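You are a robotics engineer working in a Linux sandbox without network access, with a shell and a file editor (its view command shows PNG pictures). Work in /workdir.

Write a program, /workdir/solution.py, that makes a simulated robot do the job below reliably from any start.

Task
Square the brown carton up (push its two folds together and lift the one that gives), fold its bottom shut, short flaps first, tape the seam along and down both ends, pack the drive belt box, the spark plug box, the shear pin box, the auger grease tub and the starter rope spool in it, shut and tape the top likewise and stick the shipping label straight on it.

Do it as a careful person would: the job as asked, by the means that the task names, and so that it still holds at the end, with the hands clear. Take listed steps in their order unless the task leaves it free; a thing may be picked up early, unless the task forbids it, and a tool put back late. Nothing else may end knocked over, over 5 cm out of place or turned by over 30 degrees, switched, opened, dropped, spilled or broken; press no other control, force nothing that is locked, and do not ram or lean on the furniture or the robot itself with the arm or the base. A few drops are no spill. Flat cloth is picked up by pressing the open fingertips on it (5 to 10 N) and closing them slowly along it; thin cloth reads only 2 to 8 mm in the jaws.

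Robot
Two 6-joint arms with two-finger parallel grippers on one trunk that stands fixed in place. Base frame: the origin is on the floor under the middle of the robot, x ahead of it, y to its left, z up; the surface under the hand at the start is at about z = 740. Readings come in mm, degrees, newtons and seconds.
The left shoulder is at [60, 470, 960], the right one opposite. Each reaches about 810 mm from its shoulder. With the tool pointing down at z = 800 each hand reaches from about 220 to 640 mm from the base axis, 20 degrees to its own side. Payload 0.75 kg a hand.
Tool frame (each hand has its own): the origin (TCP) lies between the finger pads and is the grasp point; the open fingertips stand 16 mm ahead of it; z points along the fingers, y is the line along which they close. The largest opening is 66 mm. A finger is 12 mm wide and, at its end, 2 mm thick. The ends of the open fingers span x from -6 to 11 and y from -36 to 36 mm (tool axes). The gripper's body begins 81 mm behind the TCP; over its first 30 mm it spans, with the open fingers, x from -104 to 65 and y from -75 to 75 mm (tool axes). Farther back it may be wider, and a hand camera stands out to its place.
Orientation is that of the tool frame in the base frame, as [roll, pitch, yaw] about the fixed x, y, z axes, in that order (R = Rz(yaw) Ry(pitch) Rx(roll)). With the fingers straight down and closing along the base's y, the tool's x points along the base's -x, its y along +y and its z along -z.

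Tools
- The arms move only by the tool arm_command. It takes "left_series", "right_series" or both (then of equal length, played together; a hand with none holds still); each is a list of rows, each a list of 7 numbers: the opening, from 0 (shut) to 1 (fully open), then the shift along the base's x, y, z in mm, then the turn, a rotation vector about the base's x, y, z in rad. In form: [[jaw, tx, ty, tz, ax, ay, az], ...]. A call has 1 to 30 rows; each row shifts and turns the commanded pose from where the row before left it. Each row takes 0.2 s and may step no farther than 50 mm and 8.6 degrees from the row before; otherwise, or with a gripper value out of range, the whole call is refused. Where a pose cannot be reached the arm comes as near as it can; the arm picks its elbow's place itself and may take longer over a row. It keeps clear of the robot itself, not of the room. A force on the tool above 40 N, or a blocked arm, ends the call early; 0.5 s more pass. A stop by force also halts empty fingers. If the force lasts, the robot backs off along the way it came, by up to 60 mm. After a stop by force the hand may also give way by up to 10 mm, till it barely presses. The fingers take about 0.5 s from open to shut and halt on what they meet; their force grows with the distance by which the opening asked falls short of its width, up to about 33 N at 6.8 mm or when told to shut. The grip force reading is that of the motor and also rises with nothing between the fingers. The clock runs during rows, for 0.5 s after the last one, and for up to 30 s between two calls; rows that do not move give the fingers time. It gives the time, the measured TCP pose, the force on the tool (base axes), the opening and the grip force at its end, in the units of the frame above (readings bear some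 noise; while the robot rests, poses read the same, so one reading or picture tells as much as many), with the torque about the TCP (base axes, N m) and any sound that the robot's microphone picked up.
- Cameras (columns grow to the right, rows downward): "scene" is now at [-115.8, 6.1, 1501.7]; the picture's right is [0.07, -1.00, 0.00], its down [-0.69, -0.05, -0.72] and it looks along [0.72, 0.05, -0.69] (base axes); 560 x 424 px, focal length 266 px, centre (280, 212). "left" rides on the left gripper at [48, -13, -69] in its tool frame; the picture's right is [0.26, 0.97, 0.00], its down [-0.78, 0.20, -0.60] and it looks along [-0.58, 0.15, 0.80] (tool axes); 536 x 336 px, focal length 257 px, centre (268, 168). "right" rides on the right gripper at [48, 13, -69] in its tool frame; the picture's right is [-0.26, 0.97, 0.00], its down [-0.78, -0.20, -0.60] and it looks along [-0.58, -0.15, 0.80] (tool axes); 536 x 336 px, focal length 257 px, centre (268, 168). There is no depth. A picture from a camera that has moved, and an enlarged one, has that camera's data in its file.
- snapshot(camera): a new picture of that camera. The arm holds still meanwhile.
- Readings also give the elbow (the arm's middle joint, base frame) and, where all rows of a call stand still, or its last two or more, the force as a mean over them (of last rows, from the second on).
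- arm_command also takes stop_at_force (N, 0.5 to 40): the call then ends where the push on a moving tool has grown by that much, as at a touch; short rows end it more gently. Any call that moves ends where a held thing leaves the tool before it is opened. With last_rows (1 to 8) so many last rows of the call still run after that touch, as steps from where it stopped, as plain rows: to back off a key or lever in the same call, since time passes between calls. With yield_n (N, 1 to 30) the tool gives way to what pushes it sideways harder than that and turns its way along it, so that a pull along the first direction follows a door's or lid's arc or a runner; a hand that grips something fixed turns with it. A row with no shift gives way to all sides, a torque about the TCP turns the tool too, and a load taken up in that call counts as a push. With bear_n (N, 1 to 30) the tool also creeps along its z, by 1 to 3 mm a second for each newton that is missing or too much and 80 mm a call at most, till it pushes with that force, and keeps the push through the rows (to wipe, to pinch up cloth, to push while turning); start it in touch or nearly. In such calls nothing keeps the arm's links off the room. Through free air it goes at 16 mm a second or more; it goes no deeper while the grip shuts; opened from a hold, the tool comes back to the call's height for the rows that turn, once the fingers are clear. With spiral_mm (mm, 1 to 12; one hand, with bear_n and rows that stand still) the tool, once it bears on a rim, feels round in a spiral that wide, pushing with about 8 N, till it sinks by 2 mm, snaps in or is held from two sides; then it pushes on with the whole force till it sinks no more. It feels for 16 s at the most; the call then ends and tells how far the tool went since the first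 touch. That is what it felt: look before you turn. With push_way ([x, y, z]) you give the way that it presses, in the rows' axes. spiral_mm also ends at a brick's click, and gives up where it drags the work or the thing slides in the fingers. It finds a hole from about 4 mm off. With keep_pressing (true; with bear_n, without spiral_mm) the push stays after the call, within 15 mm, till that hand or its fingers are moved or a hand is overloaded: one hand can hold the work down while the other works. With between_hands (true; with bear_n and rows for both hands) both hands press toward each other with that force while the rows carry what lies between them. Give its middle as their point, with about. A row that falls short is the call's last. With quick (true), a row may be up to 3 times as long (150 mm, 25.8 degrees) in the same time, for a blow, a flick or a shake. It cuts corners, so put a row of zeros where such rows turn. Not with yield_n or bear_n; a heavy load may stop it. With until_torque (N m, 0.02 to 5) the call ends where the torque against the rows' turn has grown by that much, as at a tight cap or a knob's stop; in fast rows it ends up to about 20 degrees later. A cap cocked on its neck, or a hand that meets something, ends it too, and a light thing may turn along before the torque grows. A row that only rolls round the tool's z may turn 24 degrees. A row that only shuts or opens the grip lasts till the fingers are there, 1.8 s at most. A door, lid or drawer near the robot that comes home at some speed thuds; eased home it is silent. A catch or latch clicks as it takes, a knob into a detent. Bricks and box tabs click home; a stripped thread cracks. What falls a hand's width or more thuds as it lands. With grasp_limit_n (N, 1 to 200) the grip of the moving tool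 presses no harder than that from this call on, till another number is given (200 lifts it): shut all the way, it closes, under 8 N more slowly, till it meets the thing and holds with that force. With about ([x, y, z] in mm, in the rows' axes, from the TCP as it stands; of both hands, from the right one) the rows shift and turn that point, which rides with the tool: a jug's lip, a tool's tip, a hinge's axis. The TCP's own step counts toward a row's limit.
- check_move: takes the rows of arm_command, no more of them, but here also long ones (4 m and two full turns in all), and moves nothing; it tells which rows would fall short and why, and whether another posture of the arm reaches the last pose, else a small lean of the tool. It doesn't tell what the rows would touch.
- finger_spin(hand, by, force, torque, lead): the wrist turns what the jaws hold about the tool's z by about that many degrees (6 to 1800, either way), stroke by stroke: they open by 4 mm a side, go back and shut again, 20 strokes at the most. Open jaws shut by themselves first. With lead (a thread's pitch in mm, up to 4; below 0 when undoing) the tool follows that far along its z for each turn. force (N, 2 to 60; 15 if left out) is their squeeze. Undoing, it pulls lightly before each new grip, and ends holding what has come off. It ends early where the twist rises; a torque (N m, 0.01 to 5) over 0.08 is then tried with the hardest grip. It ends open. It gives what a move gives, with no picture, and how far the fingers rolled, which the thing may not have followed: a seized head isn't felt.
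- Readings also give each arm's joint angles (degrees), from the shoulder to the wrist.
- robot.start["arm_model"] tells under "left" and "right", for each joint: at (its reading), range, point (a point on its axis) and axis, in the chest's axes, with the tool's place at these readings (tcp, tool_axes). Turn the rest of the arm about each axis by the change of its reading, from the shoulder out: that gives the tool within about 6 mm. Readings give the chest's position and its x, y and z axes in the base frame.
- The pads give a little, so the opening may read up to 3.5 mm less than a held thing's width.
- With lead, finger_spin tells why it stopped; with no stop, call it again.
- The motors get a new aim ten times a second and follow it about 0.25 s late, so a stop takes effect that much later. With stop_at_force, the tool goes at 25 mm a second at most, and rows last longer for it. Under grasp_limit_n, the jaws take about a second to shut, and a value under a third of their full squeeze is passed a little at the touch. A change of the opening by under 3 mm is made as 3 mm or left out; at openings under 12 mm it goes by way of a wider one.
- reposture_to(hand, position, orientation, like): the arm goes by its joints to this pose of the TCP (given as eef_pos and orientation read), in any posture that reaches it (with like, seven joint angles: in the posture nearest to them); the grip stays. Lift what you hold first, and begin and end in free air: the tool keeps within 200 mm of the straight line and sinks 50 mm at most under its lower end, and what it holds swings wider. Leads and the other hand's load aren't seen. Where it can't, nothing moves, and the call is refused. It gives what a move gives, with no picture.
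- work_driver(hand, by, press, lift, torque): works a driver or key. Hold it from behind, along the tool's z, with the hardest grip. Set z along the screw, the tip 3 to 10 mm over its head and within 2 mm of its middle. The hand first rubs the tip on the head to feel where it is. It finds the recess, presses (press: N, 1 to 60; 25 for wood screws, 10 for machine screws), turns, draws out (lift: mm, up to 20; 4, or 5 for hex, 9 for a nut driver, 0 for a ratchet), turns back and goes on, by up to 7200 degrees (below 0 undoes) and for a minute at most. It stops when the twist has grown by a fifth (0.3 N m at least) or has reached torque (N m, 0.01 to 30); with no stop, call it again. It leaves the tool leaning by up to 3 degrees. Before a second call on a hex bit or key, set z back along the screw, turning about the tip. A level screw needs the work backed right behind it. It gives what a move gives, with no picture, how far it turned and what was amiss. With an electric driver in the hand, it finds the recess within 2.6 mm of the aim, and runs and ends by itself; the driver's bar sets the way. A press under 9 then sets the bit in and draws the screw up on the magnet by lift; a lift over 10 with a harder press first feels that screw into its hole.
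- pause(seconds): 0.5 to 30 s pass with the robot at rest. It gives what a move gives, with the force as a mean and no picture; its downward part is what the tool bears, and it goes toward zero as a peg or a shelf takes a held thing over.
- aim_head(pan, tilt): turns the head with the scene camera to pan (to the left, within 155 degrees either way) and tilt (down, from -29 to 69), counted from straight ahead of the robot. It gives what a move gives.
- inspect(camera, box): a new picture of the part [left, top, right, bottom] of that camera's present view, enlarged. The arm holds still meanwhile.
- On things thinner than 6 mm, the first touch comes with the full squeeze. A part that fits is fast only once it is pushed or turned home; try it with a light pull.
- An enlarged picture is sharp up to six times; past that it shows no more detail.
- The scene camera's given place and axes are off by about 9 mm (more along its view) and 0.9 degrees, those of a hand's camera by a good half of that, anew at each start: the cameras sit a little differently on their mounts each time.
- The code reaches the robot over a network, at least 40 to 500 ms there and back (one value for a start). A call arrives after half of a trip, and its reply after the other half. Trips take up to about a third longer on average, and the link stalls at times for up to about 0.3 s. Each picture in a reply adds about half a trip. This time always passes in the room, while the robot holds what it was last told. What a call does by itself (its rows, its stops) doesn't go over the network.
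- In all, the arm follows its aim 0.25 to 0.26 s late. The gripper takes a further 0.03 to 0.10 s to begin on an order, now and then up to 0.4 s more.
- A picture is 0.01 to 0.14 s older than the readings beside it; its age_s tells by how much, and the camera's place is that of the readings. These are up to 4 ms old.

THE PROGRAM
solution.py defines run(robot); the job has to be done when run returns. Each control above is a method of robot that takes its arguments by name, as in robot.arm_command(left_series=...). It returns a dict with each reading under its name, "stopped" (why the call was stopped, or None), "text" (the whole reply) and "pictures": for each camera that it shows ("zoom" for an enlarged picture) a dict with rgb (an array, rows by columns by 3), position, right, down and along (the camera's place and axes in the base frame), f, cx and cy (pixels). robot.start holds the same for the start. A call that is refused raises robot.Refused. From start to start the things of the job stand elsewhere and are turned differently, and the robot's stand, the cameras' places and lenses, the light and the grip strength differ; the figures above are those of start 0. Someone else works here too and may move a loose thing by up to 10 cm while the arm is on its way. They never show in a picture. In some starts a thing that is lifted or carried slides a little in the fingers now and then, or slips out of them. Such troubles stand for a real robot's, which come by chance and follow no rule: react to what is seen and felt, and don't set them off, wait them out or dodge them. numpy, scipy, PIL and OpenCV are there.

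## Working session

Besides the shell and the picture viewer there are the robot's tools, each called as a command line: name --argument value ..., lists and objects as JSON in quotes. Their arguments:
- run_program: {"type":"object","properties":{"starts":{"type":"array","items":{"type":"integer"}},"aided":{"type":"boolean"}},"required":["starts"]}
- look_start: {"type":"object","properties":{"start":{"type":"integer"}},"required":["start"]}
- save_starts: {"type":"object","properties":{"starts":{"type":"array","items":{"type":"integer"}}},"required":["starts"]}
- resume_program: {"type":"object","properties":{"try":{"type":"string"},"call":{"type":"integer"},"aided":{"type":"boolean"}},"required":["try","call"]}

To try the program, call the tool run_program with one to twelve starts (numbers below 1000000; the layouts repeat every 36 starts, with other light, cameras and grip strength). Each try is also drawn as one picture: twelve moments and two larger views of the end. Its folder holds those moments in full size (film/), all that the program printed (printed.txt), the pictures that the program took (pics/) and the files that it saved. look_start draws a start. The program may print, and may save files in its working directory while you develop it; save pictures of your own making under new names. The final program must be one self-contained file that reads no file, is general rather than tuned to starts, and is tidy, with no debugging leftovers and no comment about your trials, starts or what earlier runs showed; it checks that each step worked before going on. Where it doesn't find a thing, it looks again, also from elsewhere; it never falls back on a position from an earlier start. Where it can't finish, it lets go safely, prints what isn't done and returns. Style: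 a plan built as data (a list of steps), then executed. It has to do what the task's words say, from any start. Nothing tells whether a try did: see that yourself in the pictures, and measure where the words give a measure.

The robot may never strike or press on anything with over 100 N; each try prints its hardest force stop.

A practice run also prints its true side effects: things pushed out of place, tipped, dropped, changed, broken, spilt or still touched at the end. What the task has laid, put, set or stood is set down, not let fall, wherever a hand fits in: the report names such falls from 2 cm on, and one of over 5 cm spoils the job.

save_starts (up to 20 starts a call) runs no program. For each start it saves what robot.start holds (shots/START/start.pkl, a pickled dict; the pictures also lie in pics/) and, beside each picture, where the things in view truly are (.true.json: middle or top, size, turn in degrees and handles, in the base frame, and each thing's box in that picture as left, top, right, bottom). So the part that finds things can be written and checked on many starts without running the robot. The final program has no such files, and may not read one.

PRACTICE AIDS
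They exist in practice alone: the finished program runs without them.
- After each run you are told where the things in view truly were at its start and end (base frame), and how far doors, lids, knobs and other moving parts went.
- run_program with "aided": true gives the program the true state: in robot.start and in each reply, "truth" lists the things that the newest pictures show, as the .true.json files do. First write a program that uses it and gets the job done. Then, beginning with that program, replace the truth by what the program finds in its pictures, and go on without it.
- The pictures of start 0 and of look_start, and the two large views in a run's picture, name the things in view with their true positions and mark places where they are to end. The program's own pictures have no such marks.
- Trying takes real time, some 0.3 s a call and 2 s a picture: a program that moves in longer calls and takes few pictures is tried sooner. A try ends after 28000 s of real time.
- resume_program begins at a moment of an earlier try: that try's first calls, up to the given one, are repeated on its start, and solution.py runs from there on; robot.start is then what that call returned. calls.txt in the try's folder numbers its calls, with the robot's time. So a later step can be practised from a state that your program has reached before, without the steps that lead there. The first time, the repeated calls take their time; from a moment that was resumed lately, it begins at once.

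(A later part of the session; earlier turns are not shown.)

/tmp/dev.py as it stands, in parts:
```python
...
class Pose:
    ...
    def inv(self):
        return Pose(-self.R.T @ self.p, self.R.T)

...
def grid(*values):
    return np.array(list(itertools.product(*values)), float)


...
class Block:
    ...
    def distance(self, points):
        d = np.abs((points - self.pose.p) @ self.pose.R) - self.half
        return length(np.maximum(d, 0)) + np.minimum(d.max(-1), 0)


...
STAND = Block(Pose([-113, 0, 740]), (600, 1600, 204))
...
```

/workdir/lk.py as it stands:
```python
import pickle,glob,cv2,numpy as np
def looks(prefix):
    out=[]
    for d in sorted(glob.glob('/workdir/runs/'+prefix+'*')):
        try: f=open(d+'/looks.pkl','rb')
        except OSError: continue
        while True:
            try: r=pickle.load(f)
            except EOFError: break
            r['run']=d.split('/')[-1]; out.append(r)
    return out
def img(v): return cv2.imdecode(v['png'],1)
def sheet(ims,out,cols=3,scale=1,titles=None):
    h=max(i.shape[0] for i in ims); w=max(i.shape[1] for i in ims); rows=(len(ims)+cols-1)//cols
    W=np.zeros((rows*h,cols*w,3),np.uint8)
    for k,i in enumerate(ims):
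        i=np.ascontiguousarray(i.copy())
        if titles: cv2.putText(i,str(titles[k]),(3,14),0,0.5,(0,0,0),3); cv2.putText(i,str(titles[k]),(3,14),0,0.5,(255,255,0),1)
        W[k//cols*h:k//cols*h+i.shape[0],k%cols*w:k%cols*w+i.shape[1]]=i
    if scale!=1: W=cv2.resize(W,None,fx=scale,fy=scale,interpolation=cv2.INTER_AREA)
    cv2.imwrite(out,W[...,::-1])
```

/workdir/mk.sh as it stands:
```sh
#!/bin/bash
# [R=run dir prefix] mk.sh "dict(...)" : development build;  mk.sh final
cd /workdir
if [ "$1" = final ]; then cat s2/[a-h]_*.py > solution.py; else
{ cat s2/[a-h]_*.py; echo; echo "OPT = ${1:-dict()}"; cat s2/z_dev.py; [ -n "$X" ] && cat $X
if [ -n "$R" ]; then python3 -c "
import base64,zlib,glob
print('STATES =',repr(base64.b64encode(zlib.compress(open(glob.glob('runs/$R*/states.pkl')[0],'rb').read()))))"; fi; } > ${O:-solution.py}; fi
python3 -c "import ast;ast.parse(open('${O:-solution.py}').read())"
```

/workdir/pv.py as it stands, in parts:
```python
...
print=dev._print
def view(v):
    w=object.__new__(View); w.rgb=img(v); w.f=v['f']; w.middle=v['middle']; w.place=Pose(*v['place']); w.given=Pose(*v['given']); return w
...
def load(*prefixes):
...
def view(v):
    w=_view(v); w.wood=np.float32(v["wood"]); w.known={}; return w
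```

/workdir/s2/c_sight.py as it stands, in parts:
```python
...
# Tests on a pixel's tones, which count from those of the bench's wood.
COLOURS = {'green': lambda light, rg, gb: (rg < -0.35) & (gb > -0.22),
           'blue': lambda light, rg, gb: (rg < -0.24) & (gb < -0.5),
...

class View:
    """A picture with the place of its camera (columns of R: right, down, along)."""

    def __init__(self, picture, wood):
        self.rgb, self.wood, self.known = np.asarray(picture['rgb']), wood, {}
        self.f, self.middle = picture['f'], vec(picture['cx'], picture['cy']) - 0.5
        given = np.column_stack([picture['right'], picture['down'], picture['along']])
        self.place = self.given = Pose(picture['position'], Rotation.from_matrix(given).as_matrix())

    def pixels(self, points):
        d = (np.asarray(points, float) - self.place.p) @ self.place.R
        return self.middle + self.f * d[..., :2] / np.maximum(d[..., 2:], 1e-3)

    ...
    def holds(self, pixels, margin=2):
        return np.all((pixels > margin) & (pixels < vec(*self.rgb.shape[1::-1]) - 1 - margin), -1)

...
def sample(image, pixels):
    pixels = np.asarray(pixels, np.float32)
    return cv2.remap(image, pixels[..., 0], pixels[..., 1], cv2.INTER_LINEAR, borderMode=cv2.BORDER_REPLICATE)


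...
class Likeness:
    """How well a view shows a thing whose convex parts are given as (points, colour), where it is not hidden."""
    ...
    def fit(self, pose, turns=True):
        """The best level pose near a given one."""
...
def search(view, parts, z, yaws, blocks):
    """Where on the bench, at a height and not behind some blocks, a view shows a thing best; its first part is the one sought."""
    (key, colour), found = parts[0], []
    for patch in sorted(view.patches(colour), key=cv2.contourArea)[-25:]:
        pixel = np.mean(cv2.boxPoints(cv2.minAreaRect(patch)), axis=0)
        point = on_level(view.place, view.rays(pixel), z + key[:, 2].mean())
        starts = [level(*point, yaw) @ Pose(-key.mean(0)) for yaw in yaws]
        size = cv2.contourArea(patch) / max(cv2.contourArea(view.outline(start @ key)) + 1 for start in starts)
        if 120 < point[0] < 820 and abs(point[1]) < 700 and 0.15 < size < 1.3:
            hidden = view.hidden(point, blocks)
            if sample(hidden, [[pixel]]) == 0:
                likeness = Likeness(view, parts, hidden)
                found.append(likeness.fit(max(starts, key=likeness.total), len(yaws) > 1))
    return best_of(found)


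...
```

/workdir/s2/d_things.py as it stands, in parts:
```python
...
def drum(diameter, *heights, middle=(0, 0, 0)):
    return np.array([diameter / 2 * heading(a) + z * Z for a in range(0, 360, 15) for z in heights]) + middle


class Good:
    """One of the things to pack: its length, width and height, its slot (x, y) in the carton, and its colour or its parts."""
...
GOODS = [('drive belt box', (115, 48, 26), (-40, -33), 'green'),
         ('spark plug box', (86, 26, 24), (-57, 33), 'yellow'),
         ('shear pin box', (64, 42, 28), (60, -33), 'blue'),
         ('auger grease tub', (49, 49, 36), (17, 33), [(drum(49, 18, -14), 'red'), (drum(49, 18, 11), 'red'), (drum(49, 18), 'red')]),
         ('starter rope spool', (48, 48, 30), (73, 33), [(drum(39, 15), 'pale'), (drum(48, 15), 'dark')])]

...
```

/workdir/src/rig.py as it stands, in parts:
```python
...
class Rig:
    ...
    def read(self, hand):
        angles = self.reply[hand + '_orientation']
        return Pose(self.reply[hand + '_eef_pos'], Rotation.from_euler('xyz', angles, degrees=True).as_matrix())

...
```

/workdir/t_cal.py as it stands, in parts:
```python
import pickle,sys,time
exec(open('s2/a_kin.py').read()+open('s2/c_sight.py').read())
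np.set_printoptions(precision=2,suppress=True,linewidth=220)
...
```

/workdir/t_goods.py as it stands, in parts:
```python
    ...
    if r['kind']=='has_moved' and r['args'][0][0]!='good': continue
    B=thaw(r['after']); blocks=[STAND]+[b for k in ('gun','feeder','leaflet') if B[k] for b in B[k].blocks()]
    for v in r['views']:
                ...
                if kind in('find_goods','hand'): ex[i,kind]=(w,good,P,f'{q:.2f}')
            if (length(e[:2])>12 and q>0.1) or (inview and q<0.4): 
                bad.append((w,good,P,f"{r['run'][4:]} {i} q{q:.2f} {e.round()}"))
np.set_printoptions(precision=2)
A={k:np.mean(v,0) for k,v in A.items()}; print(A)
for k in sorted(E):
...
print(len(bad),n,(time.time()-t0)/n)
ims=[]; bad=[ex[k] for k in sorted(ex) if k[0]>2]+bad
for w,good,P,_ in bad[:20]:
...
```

View /tmp/a.png

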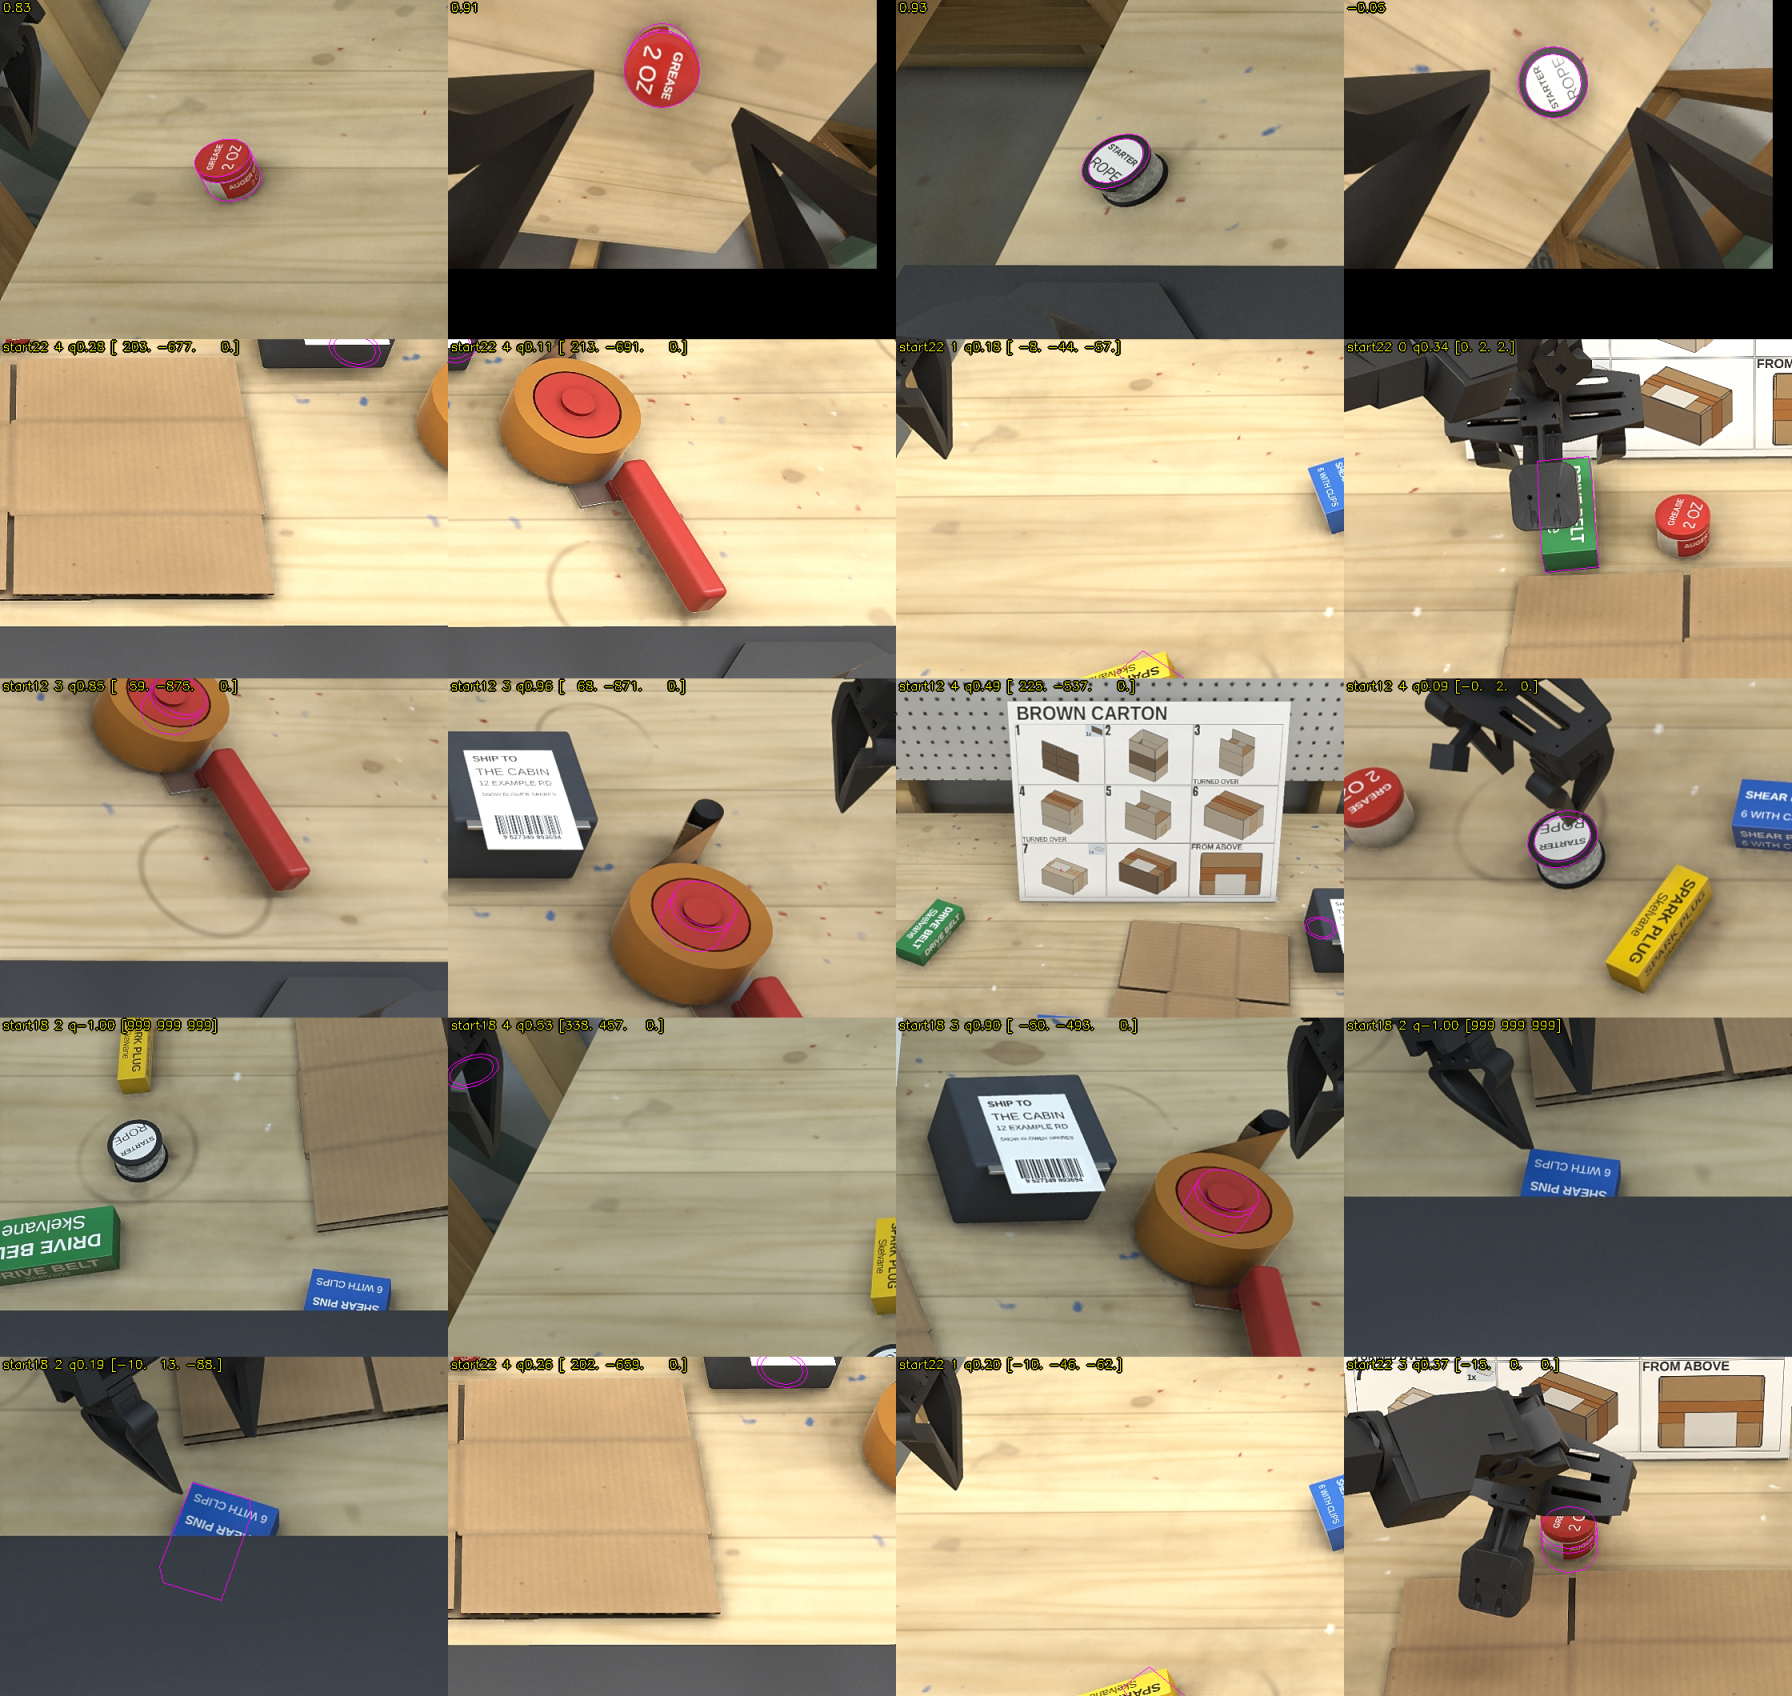

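```bash
cd /workdir && cat > /tmp/t2.py <<'E'
from pv import *
np.set_printoptions(precision=2)
L=load('079','082')
seen=set()
def at(w,p): 
    px=w.pixels(p); 
    if not w.holds(px,4).all(): return None
    return np.percentile(sample(w.tones,px[None])[0],[15,50,85],axis=0).T.ravel()
for r in L:
    if r['kind']=='find_goods' and r['views'] and r['args'][0] in([2],[0]) and (r['run'],r['args'][0][0]) not in seen:
        w=view(r['views'][0]); i=r['args'][0][0]; good=Good(*GOODS[i]); t=r['T'][good.name]; seen.add((r['run'],i))
        q,P=search(w,good.parts,t['centre'][2],range(0,180,15),[STAND])
        if not P: continue
        print(r['run'],i,'top',at(w,P@(grid(np.linspace(-.8,.8,9),np.linspace(-.8,.8,9),[1])*good.size/2)))
        for ax in (0,1):
            s=np.sign((P.inv()@w.place.p)[ax]); g=grid([s],np.linspace(-.8,.8,9),np.linspace(-.6,.6,9)); g=g if ax==0 else g[:,[1,0,2]]
            print('             side',at(w,P@(g*good.size/2)))
    if r['kind']=='find_everything':
        w=view(r['views'][0]); print(r['run'],'stand',at(w,grid(range(50,150,10),range(-200,200,20),[842])))
E
python3 /tmp/t2.py | cut -c1-110
```

```text
079_start12 stand [-0.77 -0.72 -0.67 -0.12 -0.12 -0.12 -0.27 -0.27 -0.27]
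079_start12 0 top [-0.68 -0.65 -0.1  -0.87 -0.82 -0.37 -0.03  0.25  0.28]
             side [-1.15 -1.11 -1.07 -0.7  -0.67 -0.65  0.29  0.3   0.31]
             side [-0.86 -0.55 -0.27 -0.4  -0.25 -0.15 -0.02  0.09  0.26]
079_start12 2 top [-0.51 -0.49 -0.02 -0.7  -0.65 -0.3  -0.82 -0.81 -0.48]
             side [-0.94 -0.89 -0.86 -0.51 -0.49 -0.47 -0.71 -0.7  -0.69]
             side [-0.63 -0.46 -0.21 -0.26 -0.2  -0.13 -0.55 -0.44 -0.32]
079_start18 stand [-0.8  -0.75 -0.69 -0.13 -0.12 -0.12 -0.28 -0.27 -0.26]
079_start18 0 top [-0.65 -0.62 -0.23 -0.87 -0.83 -0.46  0.02  0.23  0.27]
             side [-1.14 -1.1  -1.07 -0.7  -0.68 -0.66  0.29  0.3   0.32]
             side [-0.94 -0.71 -0.42 -0.42 -0.3  -0.18  0.04  0.15  0.27]
079_start18 2 top [-0.55 -0.51 -0.09 -0.65 -0.56 -0.3  -0.81 -0.79 -0.52]
             side [-1.01 -0.95 -0.94 -0.48 -0.46 -0.45 -0.68 -0.67 -0.66]
             side [-0.75 -0.57 -0.29 -0.27 -0.22 -0.14 -0.56 -0.45 -0.34]
079_start22 stand [-0.72 -0.67 -0.62 -0.12 -0.12 -0.11 -0.27 -0.26 -0.26]
079_start22 2 top [-0.45 -0.43 -0.2  -0.63 -0.61 -0.38 -0.77 -0.76 -0.52]
             side [-0.9  -0.85 -0.82 -0.47 -0.45 -0.43 -0.69 -0.68 -0.67]
             side [-0.63 -0.51 -0.29 -0.24 -0.2  -0.14 -0.54 -0.46 -0.34]
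079_start22 0 top [-0.59 -0.53 -0.06 -0.89 -0.78 -0.35 -0.07  0.27  0.34]
             side [-0.99 -0.95 -0.92 -0.71 -0.69 -0.67  0.27  0.29  0.3 ]
             side [-0.61 -0.42 -0.25 -0.46 -0.26 -0.18  0.04  0.12  0.27]
079_start3 stand [-0.81 -0.77 -0.71 -0.13 -0.12 -0.12 -0.27 -0.26 -0.26]
079_start3 2 top [-0.5  -0.48 -0.18 -0.67 -0.62 -0.41 -0.81 -0.79 -0.56]
             side [-0.9  -0.86 -0.83 -0.51 -0.49 -0.48 -0.71 -0.7  -0.69]
             side [-0.68 -0.55 -0.34 -0.21 -0.18 -0.13 -0.49 -0.42 -0.31]
082_start12 stand [-0.77 -0.72 -0.66 -0.12 -0.12 -0.12 -0.27 -0.27 -0.27]
082_start12 0 top [-0.68 -0.65 -0.17 -0.87 -0.84 -0.38 -0.02  0.25  0.28]
             side [-1.14 -1.11 -1.08 -0.69 -0.67 -0.65  0.29  0.3   0.31]
             side [-0.86 -0.56 -0.34 -0.39 -0.25 -0.16 -0.01  0.09  0.25]
082_start12 2 top [-0.55 -0.52 -0.08 -0.73 -0.71 -0.33 -0.83 -0.82 -0.51]
             side [-1.25 -1.21 -1.19 -0.47 -0.46 -0.44 -0.66 -0.65 -0.64]
             side [-0.67 -0.51 -0.28 -0.25 -0.19 -0.13 -0.54 -0.43 -0.31]
082_start22 stand [-0.72 -0.67 -0.62 -0.12 -0.12 -0.11 -0.27 -0.26 -0.26]
082_start22 2 top [-0.45 -0.43 -0.2  -0.62 -0.61 -0.41 -0.77 -0.76 -0.53]
             side [-0.89 -0.84 -0.82 -0.46 -0.45 -0.43 -0.69 -0.68 -0.67]
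             side [-0.65 -0.51 -0.33 -0.23 -0.19 -0.14 -0.53 -0.46 -0.33]
082_start22 0 top [-0.6  -0.55 -0.09 -0.9  -0.77 -0.37 -0.05  0.26  0.34]
             side [-1.   -0.97 -0.94 -0.73 -0.7  -0.69  0.27  0.28  0.29]
             side [-0.58 -0.3  -0.15 -0.41 -0.24 -0.18  0.02  0.09  0.27]
082_start30 stand [-0.78 -0.73 -0.68 -0.13 -0.12 -0.12 -0.27 -0.26 -0.26]
082_start30 2 top [-0.49 -0.46 -0.04 -0.63 -0.59 -0.28 -0.78 -0.77 -0.51]
             side [-1.1  -1.06 -1.02 -0.48 -0.46 -0.43 -0.66 -0.65 -0.64]
             side [-0.6  -0.5  -0.26 -0.38 -0.18 -0.12 -0.64 -0.44 -0.3 ]
082_start30 0 top [-0.67 -0.62 -0.2  -0.91 -0.82 -0.45  0.03  0.26  0.31]
             side [-1.33 -1.27 -1.24 -0.68 -0.66 -0.64  0.31  0.32  0.34]
             side [-0.92 -0.59 -0.34 -0.49 -0.31 -0.19  0.03  0.13  0.3 ]
082_start5 stand [-0.82 -0.77 -0.72 -0.13 -0.12 -0.11 -0.27 -0.26 -0.26]
082_start5 0 top [-0.66 -0.64 -0.24 -0.88 -0.83 -0.44  0.01  0.26  0.29]
             side [-1.14 -1.09 -1.04 -0.72 -0.69 -0.67  0.29  0.31  0.32]
             side [-0.93 -0.68 -0.44 -0.42 -0.31 -0.2   0.07  0.17  0.29]
082_start5 2 top [-0.55 -0.51 -0.05 -0.67 -0.56 -0.32 -0.8  -0.78 -0.5 ]
             side [-0.99 -0.93 -0.91 -0.48 -0.46 -0.44 -0.69 -0.67 -0.66]
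             side [-0.72 -0.54 -0.28 -0.29 -0.23 -0.16 -0.57 -0.47 -0.34]
```

```bash
cd /workdir && python3 - <<'E'
p='s2/c_sight.py'; s=open(p).read()
a=s.index("COLOURS = {"); b=s.index("class View:")
s=s[:a]+'''COLOURS = {'green': lambda light, rg, gb: (rg < -0.13) & (gb - rg > 0.15),
           'blue': lambda light, rg, gb: (rg < -0.14) & (gb < -0.38),
           'yellow': lambda light, rg, gb: (rg < 0.19) & (rg > -0.13) & (gb > 0.45),
           'red': lambda light, rg, gb: (rg > 0.35) & (gb < 0.3 * rg - 0.05),
           'orange': lambda light, rg, gb: (rg > 0.16) & (gb > 0.22),
           'brown': lambda light, rg, gb: (rg - 0.35 * np.minimum(gb, 0.1) > 0.045) & (gb > -0.12),
           'grey': lambda light, rg, gb: (np.abs(rg + 0.1) < 0.13) & (gb < -0.12),
           'dark': lambda light, rg, gb: (rg < 0.1) & (gb < -0.08) & (light < -0.5),
           'pale': lambda light, rg, gb: (np.abs(rg + 0.1) < 0.12) & (gb < -0.12) & (light > -0.45),
           'white': lambda light, rg, gb: (np.abs(rg + 0.1) < 0.12) & (gb < -0.12) & (light > -0.1)}


'''+s[b:]
s=s.replace('''        if 120 < point[0] < 820 and abs(point[1]) < 700 and 0.15 < size < 1.3:
            hidden = view.hidden(point, blocks)
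            if sample(hidden, [[pixel]]) == 0:
                likeness = Likeness(view, parts, hidden)
                found.append(likeness.fit(max(starts, key=likeness.total), len(yaws) > 1))
''','''        line = np.linspace(point, view.place.p, 200)
        if 150 < point[0] < 780 and abs(point[1]) < 660 and 0.15 < size < 1.3 and all(b.distance(line).min() > 4 for b in blocks):
            likeness = Likeness(view, parts, view.hidden(point, blocks))
            found.append(likeness.fit(max(starts, key=likeness.total), len(yaws) > 1))
''')
open(p,'w').write(s)
p='s2/d_things.py'; s=open(p).read()
s=s.replace("(drum(48, 15), 'dark')]","(drum(48, 15), 'grey')]")
open(p,'w').write(s)
E
sed -i 's/blocks=\[STAND\]+/blocks=/; s/bad=\[ex\[k\] for k in sorted(ex) if k\[0\]>2\]+bad/pass/; s/q>0.1) or (inview and q<0.4)/q>0.25) or (inview and q<0.45)/; s/.tmp.a.png.,4,0.8/"\/tmp\/a.png",6,0.57/; s/; print(A)//' t_goods.py; python3 t_goods.py
```

```text
  File "/workdir/t_goods.py", line 39
    if ims: sheet(ims,'"/tmp/a.png",6,0.57,[b[3] for b in bad])
                      ^
SyntaxError: unterminated string literal (detected at line 39)
```

View /tmp/a.png

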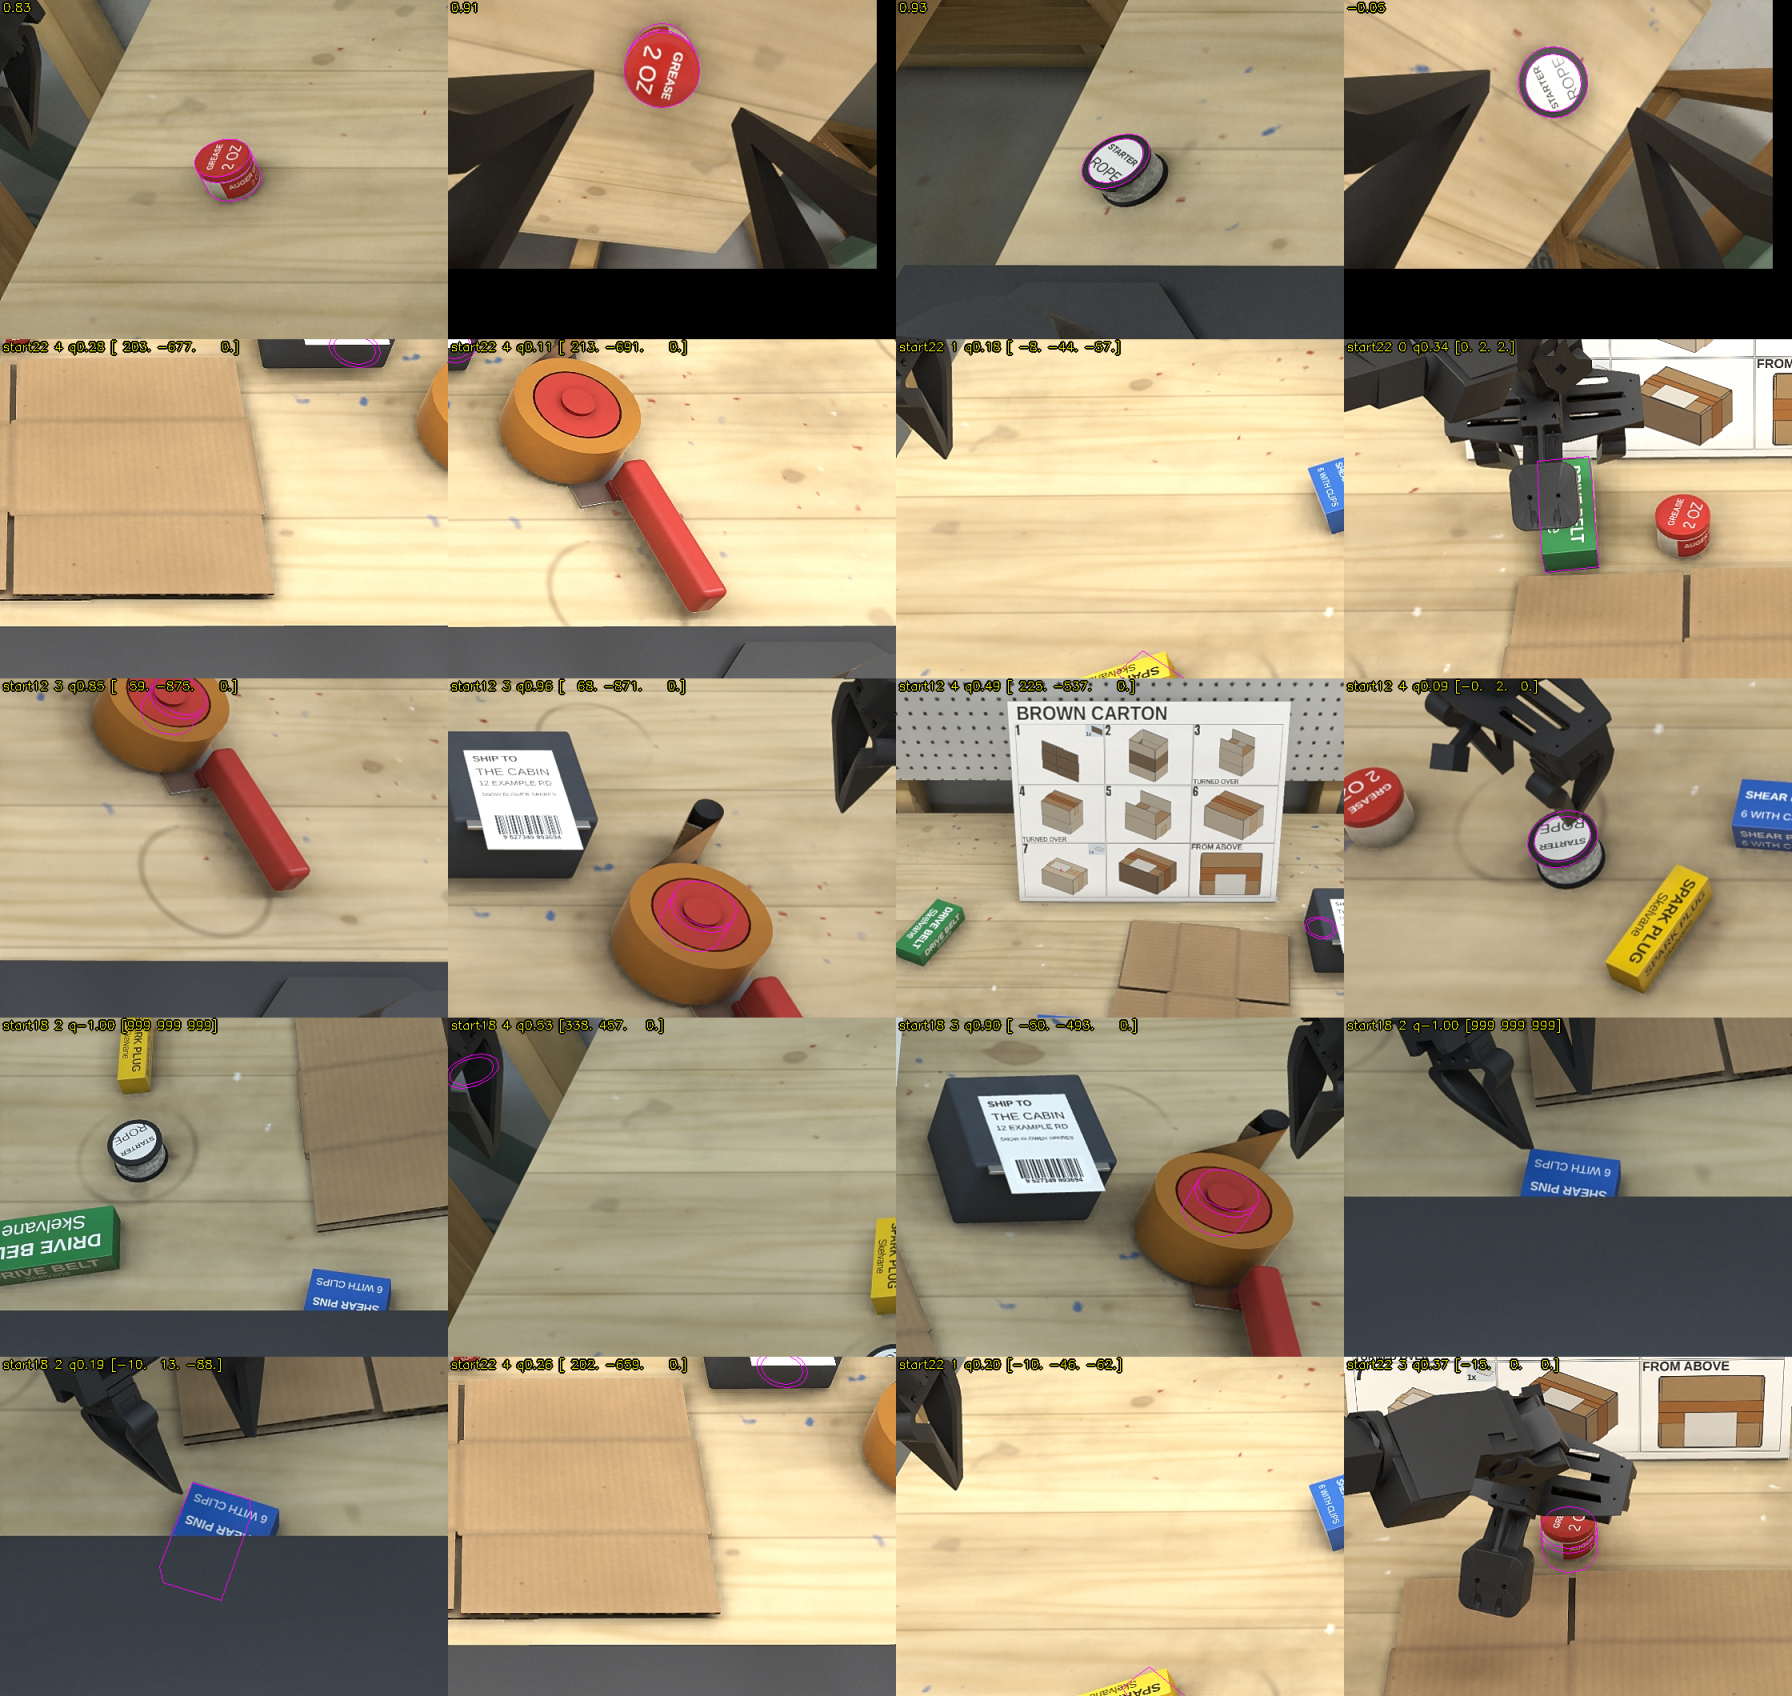

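```bash
cd /workdir && sed -i "s/sheet(ims,'\"/sheet(ims,\"/" t_goods.py; python3 t_goods.py | cut -c1-130
```

```text
(0, 'find_everything') 21 18 q [0.23 0.93 0.96] mean [ 0.5   0.31 -0.19] sd [0.65 0.91 0.52] max [1.53 1.91 1.05]
(0, 'find_goods') 12 12 q [0.96 0.97 0.97] mean [-0.13 -0.28  0.07] sd [0.63 0.44 0.5 ] max [1.61 0.94 1.05]
(0, 'hand') 12 12 q [0.58 0.75 0.87] mean [ 1.39 -0.41 -0.18] sd [2.69 1.11 0.46] max [8.22 3.23 1.05]
(0, 'has_moved') 12 12 q [0.79 0.91 0.96] mean [ 0.17  0.13 -0.18] sd [0.69 0.82 0.53] max [1.6  1.89 1.05]
(1, 'find_everything') 12 12 q [0.63 0.88 0.89] mean [0.02 0.38 0.06] sd [1.12 1.12 0.87] max [2.46 2.52 1.69]
(1, 'find_goods') 10 10 q [0.89 0.9  0.91] mean [-0.17 -0.5   0.19] sd [0.8  0.62 0.52] max [2.31 1.46 0.81]
(1, 'hand') 11 10 q [0.77 0.86 0.94] mean [ 0.99 -0.39 -0.25] sd [0.95 0.99 0.65] max [2.39 2.18 1.55]
(1, 'has_moved') 11 11 q [0.77 0.87 0.9 ] mean [ 0.21 -0.14  0.08] sd [0.79 0.97 0.79] max [1.77 1.48 1.31]
(2, 'find_everything') 24 22 q [0.43 0.89 0.92] mean [ 0.16 -0.11 -0.55] sd [0.4 0.7 0.7] max [0.84 1.43 1.56]
(2, 'find_goods') 11 11 q [0.91 0.92 0.93] mean [-0.8  -0.22  0.8 ] sd [0.89 0.48 0.63] max [2.07 0.87 2.13]
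(2, 'hand') 12 12 q [0.78 0.95 0.96] mean [ 0.56 -0.12 -0.32] sd [1.21 1.06 0.54] max [2.22 2.27 1.55]
(2, 'has_moved') 12 12 q [0.48 0.9  0.92] mean [-0.01  0.11 -0.11] sd [0.65 0.49 0.83] max [1.21 1.31 1.43]
(3, 'find_everything') 22 21 q [0.66 0.72 0.88] mean [-1.2  -0.31 -0.32] sd [1.12 0.66 0.33] max [3.47 1.49 1.05]
(3, 'find_goods') 10 10 q [0.68 0.7  0.85] mean [-1.47 -1.54 -0.38] sd [0.71 0.65 0.39] max [2.29 2.42 1.05]
(3, 'hand') 10 10 q [0.84 0.92 0.94] mean [ 0.13 -0.29 -0.38] sd [1.3  0.9  0.39] max [2.14 1.51 1.05]
(3, 'has_moved') 8 8 q [0.51 0.72 0.86] mean [-2.84 -0.58 -0.41] sd [3.16 0.97 0.42] max [10.27  1.9   1.05]
(4, 'find_everything') 18 18 q [0.57 0.92 0.94] mean [-1.61 -1.16 -0.39] sd [1.19 0.67 0.28] max [5.78 2.04 1.05]
(4, 'find_goods') 8 8 q [0.92 0.95 0.95] mean [-1.14 -1.48 -0.41] sd [1.07 0.69 0.32] max [3.12 2.29 1.05]
(4, 'hand') 8 8 q [0.93 0.94 0.96] mean [-0.49 -0.32 -0.41] sd [0.91 1.06 0.32] max [2.6  2.2  1.05]
(4, 'has_moved') 7 7 q [0.84 0.92 0.95] mean [-2.   -1.15 -0.39] sd [1.1  0.97 0.34] max [3.59 2.31 1.05]
15 566 0.019797541648676035
```

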